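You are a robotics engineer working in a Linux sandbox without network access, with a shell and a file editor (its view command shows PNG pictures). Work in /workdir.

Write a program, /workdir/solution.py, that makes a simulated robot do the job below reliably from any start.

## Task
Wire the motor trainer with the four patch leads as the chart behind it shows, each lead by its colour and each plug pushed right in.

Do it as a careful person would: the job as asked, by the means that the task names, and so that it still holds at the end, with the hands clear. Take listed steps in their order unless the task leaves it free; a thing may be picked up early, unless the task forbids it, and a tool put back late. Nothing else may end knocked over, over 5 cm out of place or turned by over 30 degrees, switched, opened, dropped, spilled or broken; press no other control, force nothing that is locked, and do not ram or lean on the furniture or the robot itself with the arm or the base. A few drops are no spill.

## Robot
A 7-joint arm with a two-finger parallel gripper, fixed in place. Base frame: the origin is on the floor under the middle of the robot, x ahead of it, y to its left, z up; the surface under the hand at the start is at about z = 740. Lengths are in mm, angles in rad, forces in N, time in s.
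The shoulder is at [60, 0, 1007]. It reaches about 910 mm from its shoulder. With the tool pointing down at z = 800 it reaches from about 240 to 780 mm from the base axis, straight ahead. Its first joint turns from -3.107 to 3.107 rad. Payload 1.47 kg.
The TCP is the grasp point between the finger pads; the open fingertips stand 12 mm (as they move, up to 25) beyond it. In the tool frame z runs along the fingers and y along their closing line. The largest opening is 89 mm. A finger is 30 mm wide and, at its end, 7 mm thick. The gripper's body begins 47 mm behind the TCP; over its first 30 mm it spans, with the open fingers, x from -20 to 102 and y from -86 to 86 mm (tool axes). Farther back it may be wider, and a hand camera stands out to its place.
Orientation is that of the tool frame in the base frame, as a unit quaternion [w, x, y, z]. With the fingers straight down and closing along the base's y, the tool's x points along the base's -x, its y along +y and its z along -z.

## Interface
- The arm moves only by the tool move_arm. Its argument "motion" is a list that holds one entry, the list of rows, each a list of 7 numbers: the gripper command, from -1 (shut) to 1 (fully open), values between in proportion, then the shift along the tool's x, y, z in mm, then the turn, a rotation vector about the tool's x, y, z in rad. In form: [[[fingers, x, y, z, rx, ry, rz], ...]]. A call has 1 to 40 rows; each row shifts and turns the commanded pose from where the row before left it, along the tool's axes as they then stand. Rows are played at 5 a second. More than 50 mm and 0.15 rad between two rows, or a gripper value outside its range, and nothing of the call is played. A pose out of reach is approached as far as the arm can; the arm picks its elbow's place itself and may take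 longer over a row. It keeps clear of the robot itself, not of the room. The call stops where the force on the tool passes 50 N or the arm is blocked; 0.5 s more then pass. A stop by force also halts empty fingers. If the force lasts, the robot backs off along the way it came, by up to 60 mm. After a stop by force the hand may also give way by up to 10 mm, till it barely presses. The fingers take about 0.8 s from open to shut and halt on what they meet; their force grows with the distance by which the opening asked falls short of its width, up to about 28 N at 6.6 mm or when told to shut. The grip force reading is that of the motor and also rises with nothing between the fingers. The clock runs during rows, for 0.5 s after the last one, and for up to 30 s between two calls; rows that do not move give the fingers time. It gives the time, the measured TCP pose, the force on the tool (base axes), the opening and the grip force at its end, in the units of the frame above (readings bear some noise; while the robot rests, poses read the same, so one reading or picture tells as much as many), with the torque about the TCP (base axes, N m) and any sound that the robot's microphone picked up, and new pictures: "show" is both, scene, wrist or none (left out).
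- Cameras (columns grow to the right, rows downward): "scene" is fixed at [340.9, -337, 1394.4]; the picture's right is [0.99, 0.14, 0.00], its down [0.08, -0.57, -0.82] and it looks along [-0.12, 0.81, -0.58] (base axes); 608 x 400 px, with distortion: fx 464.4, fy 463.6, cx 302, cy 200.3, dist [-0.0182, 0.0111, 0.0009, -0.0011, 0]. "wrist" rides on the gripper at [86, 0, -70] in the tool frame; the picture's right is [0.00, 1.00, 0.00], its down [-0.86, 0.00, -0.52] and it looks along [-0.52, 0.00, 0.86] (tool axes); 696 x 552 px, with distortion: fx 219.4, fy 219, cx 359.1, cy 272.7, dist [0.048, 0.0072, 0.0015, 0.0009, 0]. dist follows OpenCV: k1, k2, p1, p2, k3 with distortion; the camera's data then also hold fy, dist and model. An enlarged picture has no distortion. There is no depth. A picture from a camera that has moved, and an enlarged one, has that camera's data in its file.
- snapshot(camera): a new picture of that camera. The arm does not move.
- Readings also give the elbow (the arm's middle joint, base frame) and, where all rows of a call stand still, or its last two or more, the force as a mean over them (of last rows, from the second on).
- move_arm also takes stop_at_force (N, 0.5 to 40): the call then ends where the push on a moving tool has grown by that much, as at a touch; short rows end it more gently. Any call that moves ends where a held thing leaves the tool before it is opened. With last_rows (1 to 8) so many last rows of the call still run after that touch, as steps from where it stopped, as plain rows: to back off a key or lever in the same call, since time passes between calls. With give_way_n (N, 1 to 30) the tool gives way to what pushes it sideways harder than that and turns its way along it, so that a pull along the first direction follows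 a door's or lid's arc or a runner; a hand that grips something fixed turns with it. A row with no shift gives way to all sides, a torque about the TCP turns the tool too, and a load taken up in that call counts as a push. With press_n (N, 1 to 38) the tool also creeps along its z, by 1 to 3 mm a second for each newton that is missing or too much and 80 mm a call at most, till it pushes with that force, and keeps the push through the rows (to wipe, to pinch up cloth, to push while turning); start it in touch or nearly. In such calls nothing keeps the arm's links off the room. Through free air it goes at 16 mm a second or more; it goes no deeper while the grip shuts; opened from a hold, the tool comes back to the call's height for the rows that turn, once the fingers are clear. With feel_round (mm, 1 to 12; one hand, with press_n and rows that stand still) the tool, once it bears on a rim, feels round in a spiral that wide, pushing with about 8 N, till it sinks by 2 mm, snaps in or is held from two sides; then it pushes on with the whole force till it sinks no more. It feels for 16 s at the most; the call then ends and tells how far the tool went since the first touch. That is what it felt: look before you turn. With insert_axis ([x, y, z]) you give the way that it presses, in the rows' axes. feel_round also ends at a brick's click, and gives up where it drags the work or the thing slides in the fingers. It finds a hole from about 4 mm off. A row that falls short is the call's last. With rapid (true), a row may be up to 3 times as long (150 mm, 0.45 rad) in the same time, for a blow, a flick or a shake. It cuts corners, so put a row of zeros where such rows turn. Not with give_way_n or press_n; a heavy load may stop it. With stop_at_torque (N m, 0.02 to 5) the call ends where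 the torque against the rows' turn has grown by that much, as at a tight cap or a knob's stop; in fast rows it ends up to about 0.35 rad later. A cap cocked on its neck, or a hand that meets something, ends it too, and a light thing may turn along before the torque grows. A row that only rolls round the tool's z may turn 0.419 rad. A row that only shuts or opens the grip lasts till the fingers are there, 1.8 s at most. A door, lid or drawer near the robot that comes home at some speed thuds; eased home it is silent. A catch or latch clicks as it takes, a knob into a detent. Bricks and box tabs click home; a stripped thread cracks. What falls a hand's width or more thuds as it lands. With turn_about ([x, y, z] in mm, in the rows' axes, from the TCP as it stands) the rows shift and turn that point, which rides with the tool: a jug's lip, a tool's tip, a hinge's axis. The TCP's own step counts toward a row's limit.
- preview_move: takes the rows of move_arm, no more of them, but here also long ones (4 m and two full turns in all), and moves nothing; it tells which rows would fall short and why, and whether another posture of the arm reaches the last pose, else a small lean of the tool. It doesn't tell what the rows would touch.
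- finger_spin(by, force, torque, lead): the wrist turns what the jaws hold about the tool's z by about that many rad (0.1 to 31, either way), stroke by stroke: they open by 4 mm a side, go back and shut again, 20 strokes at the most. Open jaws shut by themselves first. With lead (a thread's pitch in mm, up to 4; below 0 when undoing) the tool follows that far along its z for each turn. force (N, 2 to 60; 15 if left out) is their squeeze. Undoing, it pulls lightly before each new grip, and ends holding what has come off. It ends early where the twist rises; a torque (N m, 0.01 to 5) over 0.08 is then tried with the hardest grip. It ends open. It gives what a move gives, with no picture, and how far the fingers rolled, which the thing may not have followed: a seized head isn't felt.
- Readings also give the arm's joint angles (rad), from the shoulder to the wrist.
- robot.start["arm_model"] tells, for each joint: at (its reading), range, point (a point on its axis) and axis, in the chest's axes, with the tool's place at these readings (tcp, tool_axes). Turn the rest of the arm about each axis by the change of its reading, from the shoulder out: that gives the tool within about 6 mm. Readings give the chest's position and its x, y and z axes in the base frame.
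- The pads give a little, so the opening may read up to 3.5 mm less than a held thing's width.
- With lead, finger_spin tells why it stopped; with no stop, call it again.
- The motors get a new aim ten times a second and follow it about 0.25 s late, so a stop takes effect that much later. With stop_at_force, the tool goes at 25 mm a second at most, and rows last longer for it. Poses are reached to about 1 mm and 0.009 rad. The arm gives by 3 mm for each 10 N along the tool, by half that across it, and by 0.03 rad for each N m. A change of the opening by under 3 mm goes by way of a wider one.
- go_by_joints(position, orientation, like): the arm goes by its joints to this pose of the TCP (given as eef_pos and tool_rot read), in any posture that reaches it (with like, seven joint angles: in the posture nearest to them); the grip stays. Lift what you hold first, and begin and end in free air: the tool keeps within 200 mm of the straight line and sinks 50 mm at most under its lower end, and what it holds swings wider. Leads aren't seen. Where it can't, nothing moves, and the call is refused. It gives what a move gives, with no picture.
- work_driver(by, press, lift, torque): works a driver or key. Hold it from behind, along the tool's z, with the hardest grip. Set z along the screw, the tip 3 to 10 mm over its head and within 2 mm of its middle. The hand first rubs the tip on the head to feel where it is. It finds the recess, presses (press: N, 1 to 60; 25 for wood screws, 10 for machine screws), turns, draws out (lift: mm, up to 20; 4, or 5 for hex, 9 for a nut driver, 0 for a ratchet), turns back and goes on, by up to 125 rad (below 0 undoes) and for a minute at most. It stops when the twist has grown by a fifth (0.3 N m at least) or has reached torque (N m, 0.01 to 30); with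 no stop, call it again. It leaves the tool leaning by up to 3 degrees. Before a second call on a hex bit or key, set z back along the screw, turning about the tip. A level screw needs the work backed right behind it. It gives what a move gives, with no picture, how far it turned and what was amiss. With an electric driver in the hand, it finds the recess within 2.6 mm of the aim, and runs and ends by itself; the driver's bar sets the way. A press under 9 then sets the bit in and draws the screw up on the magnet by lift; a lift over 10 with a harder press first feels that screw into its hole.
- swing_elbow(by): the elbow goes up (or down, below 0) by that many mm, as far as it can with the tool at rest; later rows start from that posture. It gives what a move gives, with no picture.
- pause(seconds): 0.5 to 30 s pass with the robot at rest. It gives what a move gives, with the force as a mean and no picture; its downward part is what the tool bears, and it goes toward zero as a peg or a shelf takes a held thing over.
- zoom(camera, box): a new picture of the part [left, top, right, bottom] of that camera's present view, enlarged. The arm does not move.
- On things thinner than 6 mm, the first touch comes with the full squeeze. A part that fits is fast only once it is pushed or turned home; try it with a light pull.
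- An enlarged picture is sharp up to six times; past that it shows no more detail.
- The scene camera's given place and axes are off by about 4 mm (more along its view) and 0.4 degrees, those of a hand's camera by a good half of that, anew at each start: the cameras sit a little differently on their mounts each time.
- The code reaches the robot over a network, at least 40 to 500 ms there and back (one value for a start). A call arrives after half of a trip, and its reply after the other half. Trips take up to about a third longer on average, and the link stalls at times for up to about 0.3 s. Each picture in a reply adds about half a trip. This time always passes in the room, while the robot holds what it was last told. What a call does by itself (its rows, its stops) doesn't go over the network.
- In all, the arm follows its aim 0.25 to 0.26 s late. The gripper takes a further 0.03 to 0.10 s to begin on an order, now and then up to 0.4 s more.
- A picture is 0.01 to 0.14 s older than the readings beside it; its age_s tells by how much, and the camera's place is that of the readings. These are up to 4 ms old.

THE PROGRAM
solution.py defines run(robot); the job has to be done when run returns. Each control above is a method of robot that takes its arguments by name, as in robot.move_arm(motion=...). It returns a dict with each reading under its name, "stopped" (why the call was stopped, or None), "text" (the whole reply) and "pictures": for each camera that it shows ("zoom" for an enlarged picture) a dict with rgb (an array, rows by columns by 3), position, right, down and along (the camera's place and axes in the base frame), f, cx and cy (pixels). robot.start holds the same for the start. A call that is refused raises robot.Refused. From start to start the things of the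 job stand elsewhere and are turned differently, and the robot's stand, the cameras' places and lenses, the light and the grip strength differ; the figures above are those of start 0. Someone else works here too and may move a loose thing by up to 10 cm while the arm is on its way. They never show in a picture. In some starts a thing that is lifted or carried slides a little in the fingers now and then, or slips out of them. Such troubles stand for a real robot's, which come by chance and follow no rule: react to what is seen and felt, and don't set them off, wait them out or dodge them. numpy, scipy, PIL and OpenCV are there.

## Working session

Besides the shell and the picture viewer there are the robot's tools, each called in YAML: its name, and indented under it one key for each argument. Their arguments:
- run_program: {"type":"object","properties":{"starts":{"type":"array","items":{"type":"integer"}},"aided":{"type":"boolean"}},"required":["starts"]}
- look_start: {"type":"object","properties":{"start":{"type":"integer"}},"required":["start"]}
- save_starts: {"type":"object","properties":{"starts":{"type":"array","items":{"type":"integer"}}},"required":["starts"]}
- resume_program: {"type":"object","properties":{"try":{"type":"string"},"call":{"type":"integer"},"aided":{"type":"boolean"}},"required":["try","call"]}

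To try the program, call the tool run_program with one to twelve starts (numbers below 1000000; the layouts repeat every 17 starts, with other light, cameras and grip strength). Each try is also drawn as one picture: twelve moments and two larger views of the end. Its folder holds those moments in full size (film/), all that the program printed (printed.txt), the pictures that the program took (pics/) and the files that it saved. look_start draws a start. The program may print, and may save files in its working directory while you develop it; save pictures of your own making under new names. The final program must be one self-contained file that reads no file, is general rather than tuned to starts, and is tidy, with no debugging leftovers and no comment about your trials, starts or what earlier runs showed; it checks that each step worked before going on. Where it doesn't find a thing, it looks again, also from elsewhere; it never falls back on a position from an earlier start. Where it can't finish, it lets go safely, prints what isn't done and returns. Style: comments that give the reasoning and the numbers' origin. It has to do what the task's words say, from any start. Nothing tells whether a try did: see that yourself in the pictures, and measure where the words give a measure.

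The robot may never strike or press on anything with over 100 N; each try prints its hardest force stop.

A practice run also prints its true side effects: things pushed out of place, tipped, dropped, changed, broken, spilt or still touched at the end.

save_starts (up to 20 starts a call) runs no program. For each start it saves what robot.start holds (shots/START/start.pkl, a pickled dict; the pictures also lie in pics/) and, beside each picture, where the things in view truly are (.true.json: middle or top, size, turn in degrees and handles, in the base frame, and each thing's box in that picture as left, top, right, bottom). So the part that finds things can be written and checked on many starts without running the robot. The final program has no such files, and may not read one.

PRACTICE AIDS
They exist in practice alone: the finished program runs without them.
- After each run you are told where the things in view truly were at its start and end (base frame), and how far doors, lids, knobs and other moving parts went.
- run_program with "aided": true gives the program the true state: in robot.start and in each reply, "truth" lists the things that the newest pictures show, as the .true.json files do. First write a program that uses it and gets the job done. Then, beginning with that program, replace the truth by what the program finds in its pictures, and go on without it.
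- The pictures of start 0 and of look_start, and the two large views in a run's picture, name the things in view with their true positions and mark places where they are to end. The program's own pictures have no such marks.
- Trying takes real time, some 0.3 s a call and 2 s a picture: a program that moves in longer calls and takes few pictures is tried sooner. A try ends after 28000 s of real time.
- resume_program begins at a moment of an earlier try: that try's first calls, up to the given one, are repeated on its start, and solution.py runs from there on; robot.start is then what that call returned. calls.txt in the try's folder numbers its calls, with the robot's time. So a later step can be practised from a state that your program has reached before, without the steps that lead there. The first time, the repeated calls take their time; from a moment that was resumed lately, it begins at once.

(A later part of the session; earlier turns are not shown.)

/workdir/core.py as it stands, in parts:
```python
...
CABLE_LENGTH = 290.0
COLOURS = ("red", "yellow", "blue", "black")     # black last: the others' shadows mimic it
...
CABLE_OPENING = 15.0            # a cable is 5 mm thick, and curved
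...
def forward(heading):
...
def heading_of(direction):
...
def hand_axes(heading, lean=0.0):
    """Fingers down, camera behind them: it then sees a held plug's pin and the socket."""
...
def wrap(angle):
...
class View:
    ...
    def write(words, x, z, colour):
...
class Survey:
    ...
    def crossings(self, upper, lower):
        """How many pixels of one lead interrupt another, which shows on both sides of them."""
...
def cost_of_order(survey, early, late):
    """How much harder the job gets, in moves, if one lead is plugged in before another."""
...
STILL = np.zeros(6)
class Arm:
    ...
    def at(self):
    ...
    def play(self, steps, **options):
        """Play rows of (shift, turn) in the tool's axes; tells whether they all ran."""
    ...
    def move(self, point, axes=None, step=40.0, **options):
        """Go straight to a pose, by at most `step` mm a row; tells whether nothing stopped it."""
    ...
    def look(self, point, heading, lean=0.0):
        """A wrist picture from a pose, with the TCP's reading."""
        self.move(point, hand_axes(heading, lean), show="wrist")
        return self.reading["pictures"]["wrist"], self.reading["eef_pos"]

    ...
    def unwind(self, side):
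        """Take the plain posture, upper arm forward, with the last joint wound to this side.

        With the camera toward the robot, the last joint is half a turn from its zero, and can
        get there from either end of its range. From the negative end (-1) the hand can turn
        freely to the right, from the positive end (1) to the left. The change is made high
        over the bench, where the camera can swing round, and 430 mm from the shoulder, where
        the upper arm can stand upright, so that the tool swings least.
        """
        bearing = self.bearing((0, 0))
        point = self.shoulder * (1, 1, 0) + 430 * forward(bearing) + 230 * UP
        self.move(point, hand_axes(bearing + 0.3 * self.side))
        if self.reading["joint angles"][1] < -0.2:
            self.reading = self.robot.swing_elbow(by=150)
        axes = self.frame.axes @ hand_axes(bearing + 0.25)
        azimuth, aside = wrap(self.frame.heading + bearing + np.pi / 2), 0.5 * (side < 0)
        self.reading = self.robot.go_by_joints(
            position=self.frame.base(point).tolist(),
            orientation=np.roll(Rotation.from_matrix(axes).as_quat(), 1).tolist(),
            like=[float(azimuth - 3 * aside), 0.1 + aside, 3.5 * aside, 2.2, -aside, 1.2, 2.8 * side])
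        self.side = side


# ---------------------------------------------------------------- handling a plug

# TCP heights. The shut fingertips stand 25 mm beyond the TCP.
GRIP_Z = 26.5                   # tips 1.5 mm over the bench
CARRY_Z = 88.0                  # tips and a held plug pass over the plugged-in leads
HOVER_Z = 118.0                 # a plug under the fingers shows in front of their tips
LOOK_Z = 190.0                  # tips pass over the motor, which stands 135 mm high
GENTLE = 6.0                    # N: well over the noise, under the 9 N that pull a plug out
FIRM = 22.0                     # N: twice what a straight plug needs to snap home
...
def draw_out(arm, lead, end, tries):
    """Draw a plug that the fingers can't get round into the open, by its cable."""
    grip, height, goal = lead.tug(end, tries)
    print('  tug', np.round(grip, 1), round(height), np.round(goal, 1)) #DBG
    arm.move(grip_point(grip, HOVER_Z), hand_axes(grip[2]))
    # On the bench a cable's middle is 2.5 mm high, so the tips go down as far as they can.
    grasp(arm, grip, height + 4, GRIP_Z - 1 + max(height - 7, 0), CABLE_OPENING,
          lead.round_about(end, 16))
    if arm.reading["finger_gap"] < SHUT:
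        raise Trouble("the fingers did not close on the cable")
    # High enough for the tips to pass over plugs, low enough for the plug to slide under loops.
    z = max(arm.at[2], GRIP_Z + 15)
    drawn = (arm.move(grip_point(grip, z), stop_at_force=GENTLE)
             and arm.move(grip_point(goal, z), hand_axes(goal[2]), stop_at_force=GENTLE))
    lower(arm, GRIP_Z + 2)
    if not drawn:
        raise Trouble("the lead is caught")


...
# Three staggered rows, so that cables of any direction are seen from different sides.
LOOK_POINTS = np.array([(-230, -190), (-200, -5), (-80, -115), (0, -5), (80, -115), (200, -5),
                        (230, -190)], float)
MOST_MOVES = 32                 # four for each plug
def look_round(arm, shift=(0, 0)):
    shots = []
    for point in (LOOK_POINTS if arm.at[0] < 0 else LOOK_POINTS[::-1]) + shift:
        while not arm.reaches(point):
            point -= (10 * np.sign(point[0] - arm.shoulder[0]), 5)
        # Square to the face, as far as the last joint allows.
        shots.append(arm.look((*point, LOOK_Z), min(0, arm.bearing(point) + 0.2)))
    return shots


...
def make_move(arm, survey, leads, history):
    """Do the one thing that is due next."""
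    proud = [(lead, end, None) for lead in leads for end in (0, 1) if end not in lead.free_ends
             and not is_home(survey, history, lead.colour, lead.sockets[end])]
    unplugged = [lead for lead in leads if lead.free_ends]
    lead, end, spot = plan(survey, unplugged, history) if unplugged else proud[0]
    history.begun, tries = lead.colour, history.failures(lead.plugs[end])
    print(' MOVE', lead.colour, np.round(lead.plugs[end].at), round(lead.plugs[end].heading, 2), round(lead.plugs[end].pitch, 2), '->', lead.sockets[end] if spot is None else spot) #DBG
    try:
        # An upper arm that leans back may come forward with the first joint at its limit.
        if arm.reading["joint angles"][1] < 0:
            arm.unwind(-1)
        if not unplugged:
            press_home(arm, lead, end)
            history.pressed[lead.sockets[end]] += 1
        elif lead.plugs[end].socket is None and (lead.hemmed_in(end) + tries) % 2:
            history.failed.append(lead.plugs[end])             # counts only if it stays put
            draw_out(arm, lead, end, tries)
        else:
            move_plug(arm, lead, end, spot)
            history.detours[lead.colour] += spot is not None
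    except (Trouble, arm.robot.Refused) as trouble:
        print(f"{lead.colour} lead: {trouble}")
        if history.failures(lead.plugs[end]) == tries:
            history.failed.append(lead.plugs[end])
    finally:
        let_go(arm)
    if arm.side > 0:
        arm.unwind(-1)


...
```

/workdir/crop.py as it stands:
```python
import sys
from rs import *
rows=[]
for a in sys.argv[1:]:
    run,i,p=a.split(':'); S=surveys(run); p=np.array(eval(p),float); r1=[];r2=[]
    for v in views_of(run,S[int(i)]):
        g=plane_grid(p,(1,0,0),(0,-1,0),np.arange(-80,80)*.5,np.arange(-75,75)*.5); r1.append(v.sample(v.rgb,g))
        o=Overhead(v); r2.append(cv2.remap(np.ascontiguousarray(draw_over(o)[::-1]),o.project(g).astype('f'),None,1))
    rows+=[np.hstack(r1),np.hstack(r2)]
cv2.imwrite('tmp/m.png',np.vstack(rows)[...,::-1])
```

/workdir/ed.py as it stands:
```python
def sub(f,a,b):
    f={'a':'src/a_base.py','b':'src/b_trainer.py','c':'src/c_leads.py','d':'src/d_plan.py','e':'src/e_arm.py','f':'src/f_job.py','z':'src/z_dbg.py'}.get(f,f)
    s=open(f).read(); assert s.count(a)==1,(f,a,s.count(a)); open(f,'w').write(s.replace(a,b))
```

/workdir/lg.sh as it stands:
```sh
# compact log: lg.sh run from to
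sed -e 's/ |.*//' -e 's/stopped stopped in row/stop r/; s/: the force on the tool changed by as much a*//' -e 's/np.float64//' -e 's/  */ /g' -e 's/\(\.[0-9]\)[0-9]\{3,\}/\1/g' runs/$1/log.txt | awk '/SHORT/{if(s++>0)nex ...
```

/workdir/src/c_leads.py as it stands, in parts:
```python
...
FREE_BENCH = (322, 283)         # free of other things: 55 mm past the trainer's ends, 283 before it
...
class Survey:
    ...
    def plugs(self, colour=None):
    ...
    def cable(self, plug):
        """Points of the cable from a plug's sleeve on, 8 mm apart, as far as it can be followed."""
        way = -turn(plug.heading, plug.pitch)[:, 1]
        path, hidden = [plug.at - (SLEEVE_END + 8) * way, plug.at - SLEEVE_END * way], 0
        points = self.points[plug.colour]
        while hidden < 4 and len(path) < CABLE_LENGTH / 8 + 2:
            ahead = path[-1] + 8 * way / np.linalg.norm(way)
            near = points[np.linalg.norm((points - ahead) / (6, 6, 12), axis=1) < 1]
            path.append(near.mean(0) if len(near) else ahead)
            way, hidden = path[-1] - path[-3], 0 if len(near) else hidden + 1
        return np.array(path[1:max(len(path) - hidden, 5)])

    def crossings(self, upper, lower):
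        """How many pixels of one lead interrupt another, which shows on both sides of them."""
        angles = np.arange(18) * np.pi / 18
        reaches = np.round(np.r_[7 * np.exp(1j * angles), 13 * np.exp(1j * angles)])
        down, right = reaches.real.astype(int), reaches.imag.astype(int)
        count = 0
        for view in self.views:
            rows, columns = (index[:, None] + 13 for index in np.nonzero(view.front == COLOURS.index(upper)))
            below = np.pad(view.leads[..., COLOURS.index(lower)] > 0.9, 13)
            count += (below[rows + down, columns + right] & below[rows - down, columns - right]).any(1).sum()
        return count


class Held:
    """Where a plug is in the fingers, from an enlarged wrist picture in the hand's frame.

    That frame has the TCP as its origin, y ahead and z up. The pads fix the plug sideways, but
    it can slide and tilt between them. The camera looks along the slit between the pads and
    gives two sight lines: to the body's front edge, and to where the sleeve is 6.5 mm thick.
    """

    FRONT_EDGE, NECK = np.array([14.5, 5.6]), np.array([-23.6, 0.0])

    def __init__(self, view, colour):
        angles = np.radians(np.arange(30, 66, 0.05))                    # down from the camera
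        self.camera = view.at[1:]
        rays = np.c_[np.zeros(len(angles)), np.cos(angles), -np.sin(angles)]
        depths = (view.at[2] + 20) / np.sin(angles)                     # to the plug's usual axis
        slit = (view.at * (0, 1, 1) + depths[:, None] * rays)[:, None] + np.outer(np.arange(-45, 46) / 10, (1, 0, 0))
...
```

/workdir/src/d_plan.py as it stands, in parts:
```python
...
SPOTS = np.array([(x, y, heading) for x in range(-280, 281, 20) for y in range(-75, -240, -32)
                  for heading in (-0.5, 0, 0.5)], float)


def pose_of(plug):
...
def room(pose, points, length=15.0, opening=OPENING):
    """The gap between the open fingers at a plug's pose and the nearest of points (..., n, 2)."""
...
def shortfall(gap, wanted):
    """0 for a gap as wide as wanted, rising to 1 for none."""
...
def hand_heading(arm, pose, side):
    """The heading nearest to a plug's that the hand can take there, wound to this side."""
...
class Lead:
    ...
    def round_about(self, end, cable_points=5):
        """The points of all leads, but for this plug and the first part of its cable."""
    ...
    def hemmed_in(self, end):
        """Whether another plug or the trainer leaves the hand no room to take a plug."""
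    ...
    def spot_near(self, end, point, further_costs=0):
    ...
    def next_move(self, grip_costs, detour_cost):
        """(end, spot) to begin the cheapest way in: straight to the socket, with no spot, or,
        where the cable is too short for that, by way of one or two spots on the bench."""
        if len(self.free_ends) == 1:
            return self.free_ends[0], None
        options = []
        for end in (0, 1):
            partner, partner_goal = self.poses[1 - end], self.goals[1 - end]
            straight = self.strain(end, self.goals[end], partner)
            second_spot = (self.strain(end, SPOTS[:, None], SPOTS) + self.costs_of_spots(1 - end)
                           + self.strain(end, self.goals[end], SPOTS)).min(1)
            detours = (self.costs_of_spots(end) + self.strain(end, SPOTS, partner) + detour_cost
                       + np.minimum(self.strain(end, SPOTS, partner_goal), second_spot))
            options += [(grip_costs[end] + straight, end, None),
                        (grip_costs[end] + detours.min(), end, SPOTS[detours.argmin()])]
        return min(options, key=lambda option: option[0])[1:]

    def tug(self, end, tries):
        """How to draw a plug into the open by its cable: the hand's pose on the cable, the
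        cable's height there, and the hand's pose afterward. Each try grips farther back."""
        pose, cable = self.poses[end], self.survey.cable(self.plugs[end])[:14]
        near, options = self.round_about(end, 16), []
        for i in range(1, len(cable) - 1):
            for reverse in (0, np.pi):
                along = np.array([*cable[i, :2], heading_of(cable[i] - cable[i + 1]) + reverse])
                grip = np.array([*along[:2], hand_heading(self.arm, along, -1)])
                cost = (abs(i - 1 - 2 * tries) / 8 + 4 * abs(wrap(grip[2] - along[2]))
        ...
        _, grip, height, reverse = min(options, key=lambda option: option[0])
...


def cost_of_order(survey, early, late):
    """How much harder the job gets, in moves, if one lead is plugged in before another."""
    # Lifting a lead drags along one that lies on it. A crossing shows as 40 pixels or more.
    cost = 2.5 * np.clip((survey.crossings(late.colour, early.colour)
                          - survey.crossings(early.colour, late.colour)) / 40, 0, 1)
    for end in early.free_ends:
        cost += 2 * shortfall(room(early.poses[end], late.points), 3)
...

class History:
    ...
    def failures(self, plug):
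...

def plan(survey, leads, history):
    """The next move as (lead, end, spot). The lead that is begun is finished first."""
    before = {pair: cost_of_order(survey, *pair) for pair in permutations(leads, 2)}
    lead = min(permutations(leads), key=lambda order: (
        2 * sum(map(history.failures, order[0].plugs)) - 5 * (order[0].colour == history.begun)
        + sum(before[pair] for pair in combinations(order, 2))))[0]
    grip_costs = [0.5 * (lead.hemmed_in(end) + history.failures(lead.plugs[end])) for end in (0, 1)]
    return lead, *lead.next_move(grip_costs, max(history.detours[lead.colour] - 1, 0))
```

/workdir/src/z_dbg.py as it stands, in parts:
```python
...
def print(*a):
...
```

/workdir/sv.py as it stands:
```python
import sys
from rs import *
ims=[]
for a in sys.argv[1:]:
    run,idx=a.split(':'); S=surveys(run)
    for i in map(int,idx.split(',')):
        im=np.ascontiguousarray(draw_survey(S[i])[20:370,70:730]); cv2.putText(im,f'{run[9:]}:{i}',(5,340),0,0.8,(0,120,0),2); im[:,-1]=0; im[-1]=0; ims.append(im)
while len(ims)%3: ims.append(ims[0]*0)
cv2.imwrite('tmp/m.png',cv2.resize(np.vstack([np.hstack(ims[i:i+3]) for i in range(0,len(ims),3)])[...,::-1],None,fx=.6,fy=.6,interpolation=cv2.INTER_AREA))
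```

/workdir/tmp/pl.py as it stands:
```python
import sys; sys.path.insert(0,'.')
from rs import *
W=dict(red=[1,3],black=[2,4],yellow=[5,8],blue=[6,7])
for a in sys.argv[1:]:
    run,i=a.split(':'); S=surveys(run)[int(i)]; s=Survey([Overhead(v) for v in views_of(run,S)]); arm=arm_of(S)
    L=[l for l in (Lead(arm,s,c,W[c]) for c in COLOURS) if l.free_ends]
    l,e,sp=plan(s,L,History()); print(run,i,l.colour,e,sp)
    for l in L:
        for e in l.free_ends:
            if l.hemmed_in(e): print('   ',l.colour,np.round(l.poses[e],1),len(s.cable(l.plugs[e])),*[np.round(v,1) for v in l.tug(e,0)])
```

run_program:
  starts: [22,18,17]
  aided: true

```text
start 22: the program ran to its end; ended at 1180 s after 537 calls; force stops 0; side effects: none; picture: runs/013_start22/film.png
truly, at the start (base frame, mm): red patch lead middle [276.0, 383.0, 743.0]; red patch plug middle [276.0, 494.0, 746.0], turned -24.0 degrees; red patch plug middle [358.0, 457.0, 746.0], turned -24.0 degrees; black patch lead middle [160.0, 488.0, 743.0]; black patch plug middle [171.0, 598.0, 746.0], turned -30.0 degrees; black patch plug middle [249.0, 553.0, 746.0], turned -30.0 degrees; yellow patch lead middle [496.0, 196.0, 743.0]; yellow patch plug middle [496.0, 306.0, 746.0], turned -24.0 degrees; yellow patch plug middle [578.0, 269.0, 746.0], turned -24.0 degrees; blue patch lead middle [400.0, 340.0, 743.0]; blue patch plug middle [437.0, 444.0, 746.0], turned -44.0 degrees; blue patch plug middle [502.0, 382.0, 746.0], turned -44.0 degrees; processor module middle [58.0, 705.0, 761.0], turned -45.0 degrees; blue fuse middle [134.0, 729.0, 762.0], turned -45.0 degrees; red fuse middle [96.0, 767.0, 762.0], turned -45.0 degrees; encoder knob middle [9.0, 754.0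, 768.0], turned -45.0 degrees
truly, at the end (base frame, mm): red patch lead middle [338.0, 465.0, 752.0]; red patch plug middle [312.0, 565.0, 746.0], turned -14.0 degrees; red patch plug middle [402.0, 551.0, 782.0], turned -46.0 degrees; black patch lead middle [319.0, 469.0, 755.0]; black patch plug middle [287.0, 589.0, 746.0], turned -12.0 degrees; black patch plug middle [434.0, 519.0, 782.0], turned -44.0 degrees; yellow patch lead middle [465.0, 358.0, 769.0]; yellow patch plug middle [470.0, 484.0, 782.0], turned -45.0 degrees; yellow patch plug middle [590.0, 364.0, 782.0], turned -45.0 degrees; blue patch lead middle [459.0, 354.0, 767.0]; blue patch plug middle [502.0, 452.0, 782.0], turned -45.0 degrees; blue patch plug middle [558.0, 396.0, 782.0], turned -45.0 degrees; pocket multimeter middle [594.0, 96.0, 748.0], turned 43.0 degrees; servo carton middle [665.0, 167.0, 750.0], turned -41.0 degrees; jumper wire carton middle [732.0, 234.0, 748.0], turned -48.0 degrees; brown kit box inner wall middle [743.0, 95.0, 741.0], turned to -0.0 degrees (shut 90.0, open 0.0)
truly, parts that move: brown kit box inner wall turns from 90 (shut) to 0 (open) degrees: -0 at the start, -0 to -0 on the way, -0 at the end
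red3; red-TUG; red1; red lead: the pin did not find the hole; red1; red lead: the pin did not find the hole; red-TUG; red1; red lead: the pin did not find the hole; red1; red lead: the pin did not find the hole; blu6; blue lead: the pin did not find the hole; blu6; blu7; yel8; yel5; yellow lead: the pin did not find the hole; yel5; bla-p; bla2; black lead: the pin did not find the hole; bla2; black lead: the pin did not find the hole; bla2; black lead: the pin did not find the hole; bla4; Not done: no red plug is seen right in SUPPLY 12 V.; Not done: no black plug is seen right in SUPPLY GND. END 6

start 18: the program ran to its end; ended at 929 s after 400 calls; force stops 0; side effects: none; picture: runs/013_start18/film.png
truly, at the start (base frame, mm): red patch lead middle [253.0, 418.0, 744.0]; red patch plug middle [288.0, 516.0, 746.0], turned -45.0 degrees; red patch plug middle [356.0, 466.0, 746.0], turned -43.0 degrees; black patch lead middle [175.0, 464.0, 745.0]; black patch plug middle [166.0, 578.0, 746.0], turned -20.0 degrees; black patch plug middle [248.0, 541.0, 746.0], turned -18.0 degrees; yellow patch lead middle [311.0, 233.0, 743.0]; yellow patch plug middle [361.0, 332.0, 746.0], turned -51.0 degrees; yellow patch plug middle [418.0, 262.0, 746.0], turned -51.0 degrees; blue patch lead middle [252.0, 335.0, 744.0]; blue patch plug middle [283.0, 442.0, 746.0], turned -39.0 degrees; blue patch plug middle [350.0, 382.0, 746.0], turned -41.0 degrees; processor module middle [23.0, 670.0, 761.0], turned -45.0 degrees; encoder knob middle [-26.0, 719.0, 768.0], turned -45.0 degrees; blue fuse middle [98.0, 694.0, 762.0], turned -45.0 degrees; red fuse middle [61.0, 731.0, 762.0], turned -45.0 degrees
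truly, at the end (base frame, mm): red patch lead middle [261.0, 459.0, 770.0]; red patch plug middle [242.0, 552.0, 753.0], turned -17.0 degrees; red patch plug middle [367.0, 516.0, 782.0], turned -45.0 degrees; black patch lead middle [284.0, 464.0, 763.0]; black patch plug middle [311.0, 572.0, 782.0], turned -45.0 degrees; black patch plug middle [399.0, 484.0, 782.0], turned -45.0 degrees; yellow patch lead middle [433.0, 322.0, 764.0]; yellow patch plug middle [434.0, 449.0, 782.0], turned -45.0 degrees; yellow patch plug middle [555.0, 329.0, 782.0], turned -45.0 degrees; blue patch lead middle [424.0, 318.0, 768.0]; blue patch plug middle [466.0, 417.0, 782.0], turned -45.0 degrees; blue patch plug middle [523.0, 360.0, 782.0], turned -45.0 degrees; wiring chart middle [578.0, 631.0, 915.0], turned -46.0 degrees; servo carton middle [629.0, 132.0, 750.0], turned -41.0 degrees; jumper wire carton middle [696.0, 199.0, 748.0], turned -48.0 degrees; pocket multimeter middle [559.0, 61.0, 748.0], turned 43.0 degrees
truly, parts that move: brown kit box inner wall turns from 90 (shut) to 0 (open) degrees: -0 at the start, -0 to -0 on the way, -0 at the end
yel5; yel8; blu-p; blu6; blue lead: the pin did not find the hole; blu6; blu7; bla-p; bla2; bla-TUG; black lead: something lies under the fingertips; bla4; black lead: something lies under the fingertips; bla-TUG; black lead: something lies under the fingertips; bla4; black lead: something lies under the fingertips; bla-TUG; bla-TUG; bla-TUG; bla4; red-p; red3; Not done: no red plug is seen right in SUPPLY 12 V.; Not done: no yellow plug is seen right in DRIVER M1. END 7

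start 17: the program ran to its end; ended at 1179 s after 520 calls; force stops 0; side effects: none; picture: runs/013_start17/film.png
truly, at the start (base frame, mm): red patch lead middle [241.0, 324.0, 744.0]; red patch plug middle [275.0, 430.0, 746.0], turned -42.0 degrees; red patch plug middle [342.0, 370.0, 746.0], turned -42.0 degrees; black patch lead middle [159.0, 420.0, 743.0]; black patch plug middle [148.0, 530.0, 746.0], turned -18.0 degrees; black patch plug middle [233.0, 502.0, 746.0], turned -18.0 degrees; yellow patch lead middle [427.0, 168.0, 743.0]; yellow patch plug middle [398.0, 275.0, 746.0], turned -9.0 degrees; yellow patch plug middle [487.0, 261.0, 746.0], turned -9.0 degrees; blue patch lead middle [281.0, 317.0, 743.0]; blue patch plug middle [314.0, 423.0, 746.0], turned -42.0 degrees; blue patch plug middle [382.0, 363.0, 746.0], turned -42.0 degrees; wiring chart middle [504.0, 628.0, 915.0], turned -46.0 degrees; servo carton middle [559.0, 132.0, 750.0], turned -41.0 degrees; jumper wire carton middle [626.0, 199.0, 748.0], turned -48.0 degrees; pocket multimeter middle [488.0, 61.0, 748.0], turned 43.0 degrees
truly, at the end (base frame, mm): red patch lead middle [176.0, 502.0, 770.0]; red patch plug middle [208.0, 604.0, 782.0], turned -45.0 degrees; red patch plug middle [296.0, 516.0, 782.0], turned -46.0 degrees; black patch lead middle [211.0, 469.0, 766.0]; black patch plug middle [240.0, 572.0, 782.0], turned -45.0 degrees; black patch plug middle [328.0, 484.0, 782.0], turned -45.0 degrees; yellow patch lead middle [427.0, 168.0, 743.0]; yellow patch plug middle [398.0, 275.0, 746.0], turned -9.0 degrees; yellow patch plug middle [487.0, 261.0, 746.0], turned -9.0 degrees; blue patch lead middle [350.0, 275.0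, 755.0]; blue patch plug middle [317.0, 368.0, 746.0], turned -20.0 degrees; blue patch plug middle [452.0, 360.0, 782.0], turned -45.0 degrees; blue fuse middle [28.0, 694.0, 762.0], turned -45.0 degrees; processor module middle [-48.0, 670.0, 761.0], turned -45.0 degrees; red fuse middle [-10.0, 731.0, 762.0], turned -45.0 degrees; terminal plug middle [77.0, 743.0, 765.0], turned -45.0 degrees
truly, parts that move: brown kit box inner wall turns from 90 (shut) to 0 (open) degrees: -0 at the start, -0 to -0 on the way, -0 at the end
bla2; black lead: the pin did not find the hole; bla2; black lead: the pin did not find the hole; bla4; bla-TUG; bla2; black lead: the pin did not find the hole; bla2; black lead: the pin did not find the hole; bla-TUG; bla2; red-p; red3; red1; red lead: the pin did not find the hole; red1; red lead: the pin did not find the hole; red-TUG; red lead: the lead is caught; red1; blu7; blu6; blue lead: the pin did not find the hole; blu6; blue lead: the pin did not find the hole; blu-TUG; Not done: no yellow plug is seen right in DRIVER M1.; Not done: no yellow plug is seen right in MOTOR B.; Not done: no blue plug is seen right in DRIVER M2. END 5
```

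```bash
cd /workdir; cat > f.sh <<'E'
f () { sh lg.sh $1 $2 $3 | sed 's/again [^;]*; //; s/; down \[0 0\] 0.0//; s/ open 21//; s/ height//g; s/\. / /g; s/\.\]/]/g; s/\[ /[/g; s/\(\] [0-9]*\) gap [0-9.]*/\1/g'; }
E
. ./f.sh; f 013_start22 0 3; f 013_start17 0 0; f 013_start18 0 1
```

```text
[40 c14] survey 0 : 8 in ; MOVE red [-34 -114 5] 0.37 -0.03 -> 3; room 31.2 z 26.5; gap 12.0 z 26.5; inhand [0.6 9.4 -20.2] 90; held [40.3 -20.5] -0.0; touch [0.2 4 -1 ]; inhand [-0.3 9.3 -21.3] 93; held [36.3 -17.8] -0.03 reach; touch [-0.1 1.4 0.7]; push [-0.4 15.3 3.6] 1
[99 c40] survey 1 : 7 in 3red0.2; MOVE red [-163 -120 6] 0.64 0.01 -> 1; tug [-141.6 -148.5 0.6] 6 [-120 -174.5 -0 ]; down [9 -6] 0.4; room 7.3 z 25.5 open 15; gap 5.8 z 25.7
[140 c59] survey 2 : 7 in 3red-0.2; MOVE red [-143 -141 5] 0.69 -0.02 -> 1; room 7.7 z 26.5; gap 11.8 z 26.2; inhand [0.1 7.8 -20.9] 92; held [38.6 -19.6] 0.02; touch [0 5.2 -0.1]; inhand [-0.1 7.5 -20.6] 91; held [33.4 -17.2] -0.08 reach; touch [0.1 -5.5 -1.1]; inhand [-0.1 9.5 -20.1] 96; held [38.9 -19.8] 0.01 reach; touch [-0.1 6.2 -0 ]; red lead: the pin did not find the hole
[213 c92] survey 3 : 7 in 3red0.0; MOVE red [-140 -76 5] -0.01 -0.02 -> 1; room 18.2 z 26.5; gap 12.3 z 26.5; inhand [0.1 6.4 -20 ] 90; held [38.1 -20.6] -0.0; touch [0.1 5.8 -0.3]; inhand [0.3 6.8 -20.8] 90; held [32.3 -17.5] -0.09 reach; touch [-0.3 -5.6 -0.4]; inhand [0.3 8.9 -20.2] 95; held [37.9 -20.6] -0.01 reach; touch [-0.1 5.5 -0.4]; red lead: the pin did not find the hole

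[41 c14] survey 0 : 8 in ; MOVE black [-184 -110 5] 0.46 -0.01 -> 2; room 48.0 z 26.5; gap 11.8 z 26.8; inhand [0.2 6.4 -21.3] 90; held [37.7 -20.9] -0.0; touch [-0.3 6.4 -0.3]; inhand [-0.4 6.9 -21.1] 90; held [31.3 -18 ] -0.1 reach; touch [0.2 -3.6 1.5]; inhand [0.4 8.6 -20.4] 96; held [34.8 -19.7] -0.05 reach; touch [-0 3.1 1.1]; black lead: the pin did not find the hole

[40 c14] survey 0 : 8 in ; MOVE yellow [55 -150 5] -0.1 -0.0 -> 5; room 16.4 z 26.5; gap 11.9 z 26.5; inhand [-0.6 8.3 -20.2] 90; held [38.7 -20.9] -0.01; touch [-0.3 1.7 -0.8]; push [-0.3 17.8 0.6] 1
[94 c36] survey 1 : 7 in 5yel-0.7; MOVE yellow [157 -150 5] -1.01 0.05 -> 8; room 47.9 z 26.5; gap 11.9 z 26.2; inhand [0.1 9.3 -20.2] 93; held [39.9 -18.9] 0.04; touch [0.6 4 -0.3]; inhand [-0.6 9.8 -20.4] 94; held [35.9 -17.1] -0.02 reach; touch [-0.1 -2.8 0.4]; push [0.3 14.4 3.9] 1
```

```bash
cd /workdir; python - <<'E'
from ed import sub
sub('f','''        # The pin meets the face at depth 0, the socket's spring at 13 and is home at 18. A
        # touch elsewhere shows that the plug has slid along the line of sight.
        if abs(depth) < 3 or depth > 9:
''','''        # The pin meets the face at depth 0, rubs in the hole from about 4 on and is home at
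        # 18. A plug that has slid along the line of sight touches the face sooner or later.
        if depth > -4:
''')
sub('f','''("reach", tip[0] - depth) if depth < 9 else measure''','''("reach", tip[0] - depth)''')
sub('f','''arm.move(arm.at - (0, 16 + max(depth, 0), 0), stop_at_force=FIRM)''','''arm.move((arm.at[0], before[1], arm.at[2]), stop_at_force=FIRM)''')
E
. ./f.sh; f 013_start18 8 18 | cut -c1-330; python sv.py 013_start18:7,8,10,13,14,18
```

```text
[494 c209] survey 8 : 3 in 2bla1.9 5yel-1.0 6blu0.6 7blu1.0 8yel-1.1; MOVE black [-80 -73 5] -0.09 -0.04 -> 4; tug [-82.8 -109.2 -0.2] 4 [-157.3 -202.7 -0.5]; down [-6 0] 0.2; room -14.0 z 25.5 open 15; stop r 5 [0.7, 0.5, 2.2]; black lead: something lies under the fingertips
[528 c224] survey 9 : 3 in 2bla0.9 5yel-0.9 6blu0.4 7blu1.2 8yel-0.7; MOVE black [-79 -72 5] -0.09 -0.03 -> 4; down [-6 0] 0.3; room -15.0 z 30.5 open 18; stop r 4 [-0.7, -0.2, -0.1]; black lead: something lies under the fingertips
[562 c239] survey 10 : 3 in 2bla1.3 5yel-1.2 6blu0.7 7blu1.1 8yel-1.2; MOVE black [-79 -71 5] -0.09 -0.03 -> 4; tug [-84.4 -119.6 -0.6] 4 [-143.5 -150 -0.5]; down [12 0] 0.4; room -13.6 z 25.5 open 15; stop r 4 [0.0, 0.7, 2.3]; black lead: something lies under the fingertips
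[597 c254] survey 11 : 3 in 2bla1.6 5yel-1.6 6blu0.3 7blu0.6 8yel-1.2; MOVE black [-78 -72 5] -0.07 -0.04 -> 4; down [-6 0] 0.2; room -15.0 z 30.5 open 18; stop r 4 [0.4, -0.8, 0.5]; black lead: something lies under the fingertips
[632 c269] survey 12 : 3 in 2bla1.3 5yel-1.6 6blu0.3 7blu0.9 8yel-1.5; MOVE black [-77 -71 5] -0.09 -0.03 -> 4; tug [-81.9 -112.6 -0.2] 4 [-139.9 -143.4 -0.5]; down [-6 -3] 0.2; room -14.0 z 25.5 open 15; stop r 5 [0.3, -0.6, 0.8]; gap 3.1 z 28.8
[674 c288] survey 13 : 3 in 2bla1.3 5yel-1.2 6blu0.7 7blu1.0 8yel-1.6; MOVE black [-113 -101 5] -0.43 -0.03 -> 4; tug [-128.2 -133.9 -0.6] 5 [-37.5 -203 -0.5]; room -13.4 z 25.5 open 15; stop r 5 [-1.0, 0.2, 1.3]; gap 2.8 z 29.5
[717 c306] survey 14 : 3 in 2bla0.9 5yel-1.5 6blu0.3 7blu1.3 8yel-1.5; MOVE black [-8 -169 3] -1.08 -0.0 -> 4; tug [-39.5 -186 -1.1] 5 [-80 -142.5 -0 ]; down [-12 3] 0.4; room -12.3 z 25.5 open 15; stop r 5 [-0.5, 0.0, 1.3]; gap 2.8 z 29.6; SHORT [-2.2 -0.2 3.1 1.8 0 1.1 -3.1]
[755 c325] survey 15 : 3 in 2bla0.6 5yel-2.4 6blu0.2 7blu0.5 8yel-1.2; MOVE black [-74 -105 4] -0.25 -0.03 -> 4; joints [-0.7 0.6 1.9 2.1 -0.6 1.3 -2.9]; room 25.5 z 26.5; gap 12.1 z 26.5; inhand [-0.3 7.8 -21 ] 93; held [37.8 -19.5] 0.03; touch [0.2 3.2 -0 ]; inhand [0 8.2 -21 ] 93; held [34.6 -17.7] -0.01 reach; touch [0.7 -2.
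[815 c353] survey 16 : 2 in 2bla0.7 4bla1.7 5yel-1.6 6blu0.6 7blu1.2 8yel-1.1; MOVE red [39 -95 7] -1.24 -0.17 -> [-200 -107 0.5]; down [15 -39] 1.4; room -14.9 z 30.5 open 18; gap 11.9 z 31.2
[871 c374] survey 17 : 2 in 2bla0.3 4bla1.8 5yel-1.5 6blu0.9 7blu0.9 8yel-0.9; MOVE red [31 -202 6] -1.26 0.02 -> 3; room 46.8 z 26.5; gap 11.9 z 26.8; inhand [0.7 9.2 -20.7] 90; held [40.1 -21.1] -0.01; touch [0.2 3.5 0.1]; inhand [-0.2 9.4 -20.8] 89; held [36.6 -19.4] -0.06 reach; touch [-0.2 -0.7 0.8]; push [-0 14.8 3.2] 1; S
[928 c400] survey 18 : 1 in 2bla0.5 3red-0.0 4bla1.9 5yel-2.5 6blu0.2 7blu0.6 8yel-1.2; Not done: no red plug is seen right in SUPPLY 12 V.; Not done: no yellow plug is seen right in DRIVER M1.
```

View /workdir/tmp/m.png

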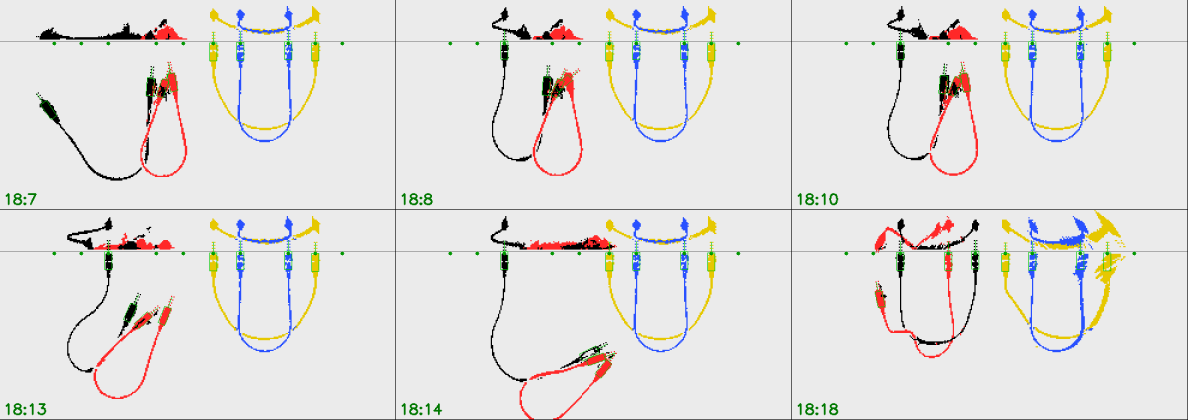

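```bash
cd /workdir; grep -A3 "c39[0-9]\]" runs/013_start18/log.txt | grep SHORT | head -3; . ./f.sh; f 013_start18 2 7 | cut -c1-190; python sv.py 013_start18:2,3,4,5,6 013_start17:7,8,9,14
```

```text
[924 c398]   SHORT [-2.2 -0.3  3.1  1.8  0.   1.1 -3.1]
[926 c399]   SHORT [-2.2 -0.3  3.   1.8  0.   1.1 -3.1]
[927 c400]   SHORT [-2.2 -0.2  3.   1.9  0.   1.  -3.1]
[153 c62] survey 2 : 6 in 5yel-0.7 8yel-0.7; MOVE blue [13 -122 5] 0.07 -0.04 -> [120 -75 -0.5]; room 11.1 z 26.5; gap 12.2 z 26.5
[199 c80] survey 3 : 6 in 5yel-1.0 8yel-1.0; MOVE blue [-76 -121 5] 0.58 -0.05 -> 6; room 7.7 z 26.5; gap 12.0 z 27.2; inhand [0.2 6.9 -21.3] 89; held [37.8 -22.1] -0.03; touch [0.6 5.5 -0.6
[274 c113] survey 4 : 6 in 5yel-1.1 8yel-1.3; MOVE blue [-1 -139 5] 0.37 -0.04 -> 6; room 13.2 z 26.5; gap 11.9 z 27.6; inhand [0.1 10 -21.9] 90; held [40.1 -22.5] -0.03; touch [0.6 5.4 -0.5
[334 c139] survey 5 : 5 in 5yel-1.3 6blu0.6 8yel-1.2; MOVE blue [130 -71 5] -0.01 -0.04 -> 7; room 21.4 z 26.5; gap 11.9 z 26.2; inhand [0 7.1 -20.1] 89; held [38.2 -20.5] -0.01; touch [0.4 
[389 c165] survey 6 : 4 in 5yel-1.3 6blu0.6 7blu0.9 8yel-1.3; MOVE black [-171 -81 4] 0.45 0.0 -> [-80 -75 0]; room 13.4 z 26.5; gap 12.1 z 26.7
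[434 c183] survey 7 : 4 in 5yel-1.0 6blu0.5 7blu1.1 8yel-1.2; MOVE black [-249 -113 5] 0.63 0.03 -> 2; room 46.6 z 26.5; gap 11.8 z 27.4; inhand [-0.3 8.2 -20.9] 90; held [38.9 -21.5] -0.0; 
```

View /workdir/tmp/m.png

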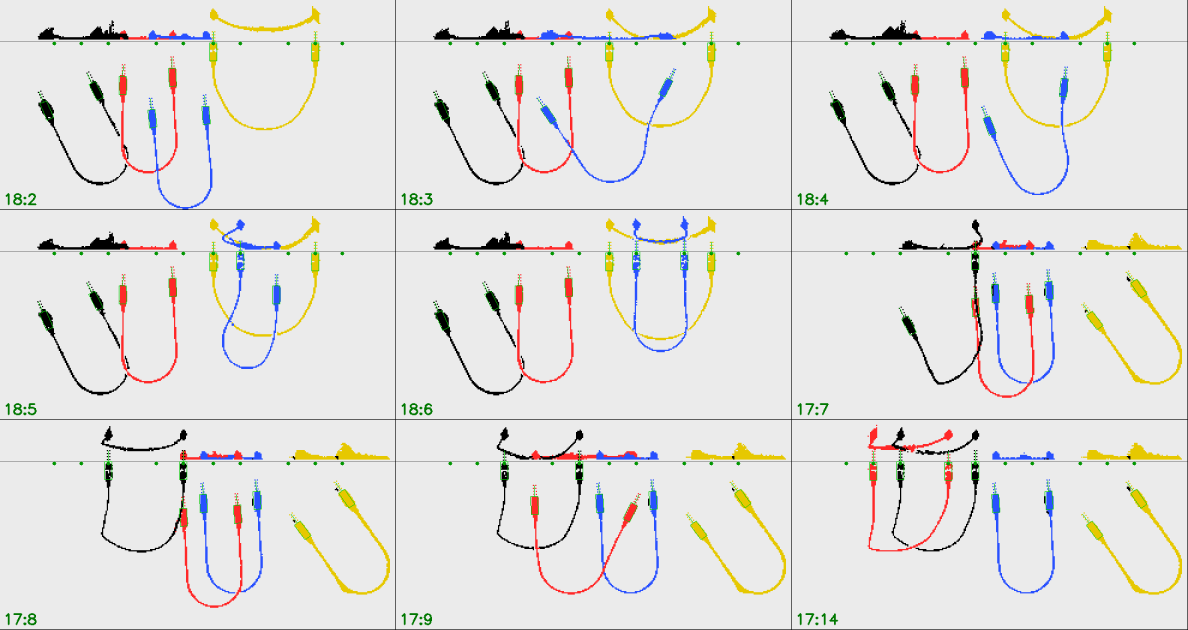

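```bash
cd /workdir; cat >> tmp/pl.py <<'E'
    print('    ',' '.join(f'{a.colour[:3]}<{b.colour[:3]}:{cost_of_order(s,a,b):.1f}({s.crossings(a.colour,b.colour)})' for a,b in permutations(L,2) if cost_of_order(s,a,b)+s.crossings(a.colour,b.colour)>0))
E
python tmp/pl.py 013_start18:6 013_start18:0 013_start17:0 013_start22:0; python crop.py 013_start18:6:-120,-180,5
```

```text
013_start18 6 black 1 [-80. -75.   0.]
     red<bla:3.9(16) bla<red:2.6(87)
013_start18 0 yellow 0 None
     red<blu:7.1(0) red<bla:3.9(9) blu<red:0.0(50) blu<yel:3.0(0) blu<bla:0.2(0) bla<red:2.6(79) bla<blu:3.0(3)
013_start17 0 black 0 None
     red<blu:0.0(86) red<bla:2.4(1) yel<red:2.4(0) yel<blu:1.0(0) blu<red:3.5(1) blu<yel:0.2(0) blu<bla:3.0(0) bla<red:1.1(0) bla<blu:0.0(16)
013_start22 0 red 1 None
     red<bla:2.0(0) yel<blu:1.5(0) blu<yel:0.3(0) bla<red:3.5(0)
```

View /workdir/tmp/m.png

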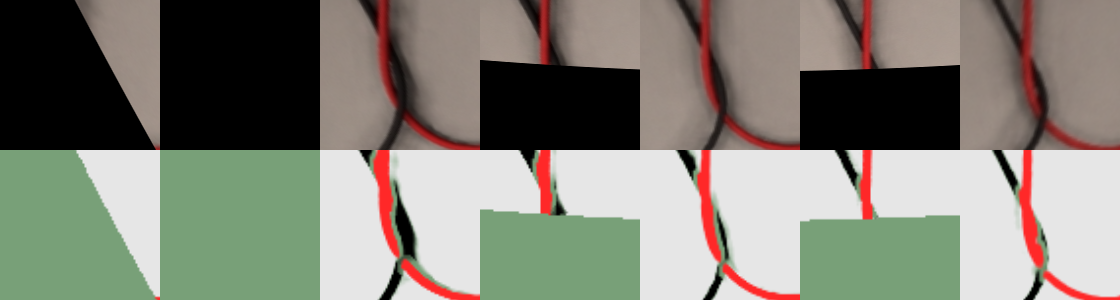

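```bash
cd /workdir; python - <<'E'
from ed import sub
s=open('src/c_leads.py').read()
s=s[:s.index('    def crossings(')]+'''    def crossings(self, upper, lower):
        """The places (x, y) where one lead interrupts another, which shows on both sides."""
        reaches = np.round(np.outer((7, 13, 20), np.exp(1j * np.arange(24) * np.pi / 24))).ravel()
        down, right = reaches.real.astype(int), reaches.imag.astype(int)
        places = []
        for view in self.views:
            pixels = np.argwhere(view.front == COLOURS.index(upper))
            rows, columns = pixels.T[..., None] + 20
            below = np.pad(view.leads[..., COLOURS.index(lower)] > 0.9, 20)
            between = below[rows + down, columns + right] & below[rows - down, columns - right]
            # A lead that merely runs between two strands has bare bench beside it.
            bare = np.pad(view.bare > 0.9, 20)
            for sign in (0.5, -0.5):
                between &= ~bare[rows + np.int32(sign * down), columns + np.int32(sign * right)]
            places.append(pixels[between.any(1), ::-1] + view.corner)
        return np.vstack(places)

    def pinned(self, plug, colour):
        """How much the lead of this colour holds a plug down, from 0 to 1: the more, the
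        nearer to the plug it lies on its cable. A crossing shows as 30 pixels or more."""
        cable = self.cable(plug)[:, :2]
        under, over = (cKDTree(self.crossings(*pair)).query_ball_point(cable, 12, return_length=True)
                       for pair in ((colour, plug.colour), (plug.colour, colour)))
        nearness = 1 - 8 * np.arange(len(cable)) / CABLE_LENGTH
        return (np.clip((under - over) / 30, 0, 1) * nearness).max()


'''+s[s.index('class Held'):]
open('src/c_leads.py','w').write(s)
sub('c','while hidden < 4 and','while hidden < 8 and')
sub('c','(points - ahead) / (6, 6, 12), axis=1) < 1]','(points - ahead) / (1, 1, 2), axis=1) < 6 + hidden]')
sub('d','''    # Lifting a lead drags along one that lies on it. A crossing shows as 40 pixels or more.
    cost = 2.5 * np.clip((survey.crossings(late.colour, early.colour)
                          - survey.crossings(early.colour, late.colour)) / 40, 0, 1)
''','''    # Lifting a lead drags along one that lies on it.
    cost = 4.5 * max(survey.pinned(early.plugs[end], late.colour) for end in early.free_ends)
''')
s=open('src/d_plan.py').read()
s=s[:s.index('    def tug(')]+'''    def cable_grip(self, end, tries):
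        """The best place to take a plug by its cable, as (cost, the hand's pose, height).

        It is near the plug and has room for the fingers. Each try grips farther back.
        """
        cable = self.survey.cable(self.plugs[end])[:TUG_POINTS]
        near, options = self.round_about(end, TUG_POINTS + 3), []
        for i in range(1, len(cable) - 1):
            for way in (cable[i - 1] - cable[i + 1], cable[i + 1] - cable[i - 1]):
                along = np.array([*cable[i, :2], heading_of(way)])
                grip = np.array([*along[:2], hand_heading(self.arm, along, -1)])
                cost = (abs(i - 1 - 2 * tries) / 10 + 4 * abs(wrap(grip[2] - along[2]))
                        + 5 * shortfall(room(grip, near, opening=CABLE_OPENING) + 5, 10))
                options.append((cost + abs(grip[2]) / 6, grip, cable[i, 2]))
        return min(options, key=lambda option: option[0])

    def tug_goal(self, end, grip):
        """Where the hand has to draw the cable for its plug to come into the open. It turns
        no more than it must, since that would kink the cable."""
        pose = self.poses[end]
        shifts, away = SPOTS[:, :2] - pose[:2], grip[:2] - pose[:2]
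        off_bench = (np.abs(grip[:2] + shifts) > np.subtract(FREE_BENCH, 20)).any(1)
        spot = self.spot_near(end, pose, 9 * off_bench + 9 * (grip[1] + shifts[:, 1] > -90)
                              + 4 * shortfall(shifts @ away / np.linalg.norm(away), 45))
        goal = grip + (*(spot - pose)[:2], 0)
        return np.array([*goal[:2], hand_heading(self.arm, goal, -1)])

    def grip_cost(self, end, tries):
        return tries + (1 + self.cable_grip(end, tries)[0] if self.hemmed_in(end) else 0)


'''+s[s.index('def cost_of_order'):s.index('def plan(')]+'''def plan(survey, leads, history):
    """The next move as (lead, end, spot). A lead that is begun is finished first, if it can be."""
    before = {pair: cost_of_order(survey, *pair) for pair in permutations(leads, 2)}
    grip_costs = {lead: {end: lead.grip_cost(end, history.failures(lead.plugs[end]))
                         for end in lead.free_ends} for lead in leads}
    lead = min(permutations(leads), key=lambda order: (
        1.5 * min(grip_costs[order[0]].values()) - 5 * (order[0].colour == history.begun)
        + sum(before[pair] for pair in combinations(order, 2))))[0]
    return lead, *lead.next_move(grip_costs[lead], max(history.detours[lead.colour] - 1, 0))


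'''
s=s.replace('(grip_costs[end] + straight,','(grip_costs[end] / 2 + straight,').replace('(grip_costs[end] + detours.min(),','(grip_costs[end] / 2 + detours.min(),')
s=s.replace("for heading in (-0.5, 0, 0.5)], float)\n","for heading in (-0.5, 0, 0.5)], float)\nTUG_POINTS = 20                 # of a cable, 8 mm apart: a plug is drawn by its own half\n")
open('src/d_plan.py','w').write(s)
sub('f','''    grip, height, goal = lead.tug(end, tries)
''','''    _, grip, height = lead.cable_grip(end, tries)
    goal = lead.tug_goal(end, grip)
''')
sub('f','lead.round_about(end, 16))','lead.round_about(end, TUG_POINTS + 3))')
sub('f','''LOOK_POINTS = np.array([(-230, -190), (-200, -5), (-80, -115), (0, -5), (80, -115), (200, -5),
                        (230, -190)], float)''','''LOOK_POINTS = np.array([(-200, -5), (-230, -190), (-80, -115), (80, -115), (230, -190), (200, -5),
                        (0, -5)], float)''')
sub('f','''    shots = []
    for point in (LOOK_POINTS if arm.at[0] < 0 else LOOK_POINTS[::-1]) + shift:''','''    shots = []
    arm.keep_posture()
    for point in LOOK_POINTS + shift:''')
sub('f','''+ 0.2)))
    return shots''','''+ 0.2)))
    arm.keep_posture()
    return shots''')
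sub('f','''        # An upper arm that leans back may come forward with the first joint at its limit.
        if arm.reading["joint angles"][1] < 0:
            arm.unwind(-1)
''','')
sub('f','''    if arm.side > 0:
        arm.unwind(-1)
''','')
sub('e','''        self.side = side
''','''        self.side = side
        self.move(point + 80 * forward(bearing))                 # the upper arm leans forward

    def keep_posture(self):
        """Near the robot the elbow may pass over the shoulder, or round behind it. The first
        or the third joint would then end before the far sockets are reached."""
        joints = self.reading["joint angles"]
        if self.side > 0 or joints[1] < 0 or not -1 < joints[2] < 2.3:
            self.unwind(-1)
''')
sub('e','''        self.move(point, hand_axes(heading, lean), show="wrist")
''','''        if not self.move(point, hand_axes(heading, lean), show="wrist"):
            self.play([STILL] * 2, show="wrist")
''')
E
sed -i 's/({s.crossings(a.colour,b.colour)})/({len(s.crossings(a.colour,b.colour))})/; s/+s.crossings(a.colour,b.colour)>0/+len(s.crossings(a.colour,b.colour))>0/; s/for v in l.tug(e,0)\]/for v in (*l.cable_grip(e,0),l.tug_goal(e,l.cable_grip(e,0)[1]))]/' tmp/pl.py; sh build.sh; time python tmp/pl.py 013_start18:6 013_start18:0 013_start17:0 013_start22:0 013_start22:1 013_start18:8 010_start19:0 010_start23:0 010_start26:0
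```

```text
013_start18 6 red 0 None
     red<bla:4.7(85) bla<red:6.4(196)
013_start18 0 yellow 0 None
     red<blu:7.0(0) red<bla:4.7(74) blu<red:0.0(45) blu<yel:3.0(0) blu<bla:0.1(0) bla<red:6.4(200) bla<blu:3.0(3)
013_start17 0 black 0 None
     red<blu:0.3(132) red<bla:2.4(2) yel<red:2.4(0) yel<blu:1.0(0) blu<red:3.5(14) blu<yel:0.2(0) blu<bla:4.2(0) bla<red:1.0(0) bla<blu:0.0(27)
013_start22 0 red 1 None
     red<bla:2.0(0) yel<blu:1.5(0) yel<bla:0.0(1) blu<yel:0.3(0) bla<red:3.5(0)
013_start22 1 blue 0 None
    red [-162.6 -119.8    0.6] 38 0.1 [-141.6 -148.5    0.6] 5.9 [ -79.  -167.7    0.6]
    black [-178.5 -122.8    0.3] 38 0.1 [-169.5 -157.6    0.2] 5.7 [-170.9 -237.8    0.2]
     red<bla:4.0(34) yel<blu:1.5(0) blu<yel:0.3(0) bla<red:2.6(0)
013_start18 8 black 1 None
    red [-61.7 -76.6  -0.4] 38 1.4 [ -95.5 -203.5    0.5] 2.5 [-253.8 -233.9    0.5]
    red [-51.5 -68.3  -0.9] 38 1.8 [ -93.1 -207.3    0.7] 2.2 [ -61.6 -246.     0.7]
    black [-79.9 -73.2  -0.1] 12 5.0 [ -82.8 -109.2   -0.1] 4.3 [-142.9 -207.    -0.1]
     red<bla:10.9(103) bla<red:5.4(396)
010_start19 0 blue 1 None
     red<blu:3.4(29) red<bla:1.5(0) yel<red:3.1(0) yel<blu:1.5(0) blu<red:1.0(63) blu<yel:0.0(0) blu<bla:0.0(1) bla<red:1.0(0)
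010_start23 0 red 0 [-100.  -107.     0.5]
     red<blu:0.0(96) red<bla:1.0(0) yel<red:3.1(0) yel<blu:1.0(0) blu<red:7.2(0) bla<red:1.0(0)
010_start26 0 black 0 None
     red<blu:2.6(42) red<bla:3.6(0) yel<red:2.1(0) yel<blu:1.5(0) yel<bla:0.9(0) blu<red:3.6(119) blu<bla:0.3(1) bla<red:1.5(7) bla<yel:0.0(6) bla<blu:0.0(2)
real	0m48.710s
user	0m47.854s
sys	0m0.972s
```

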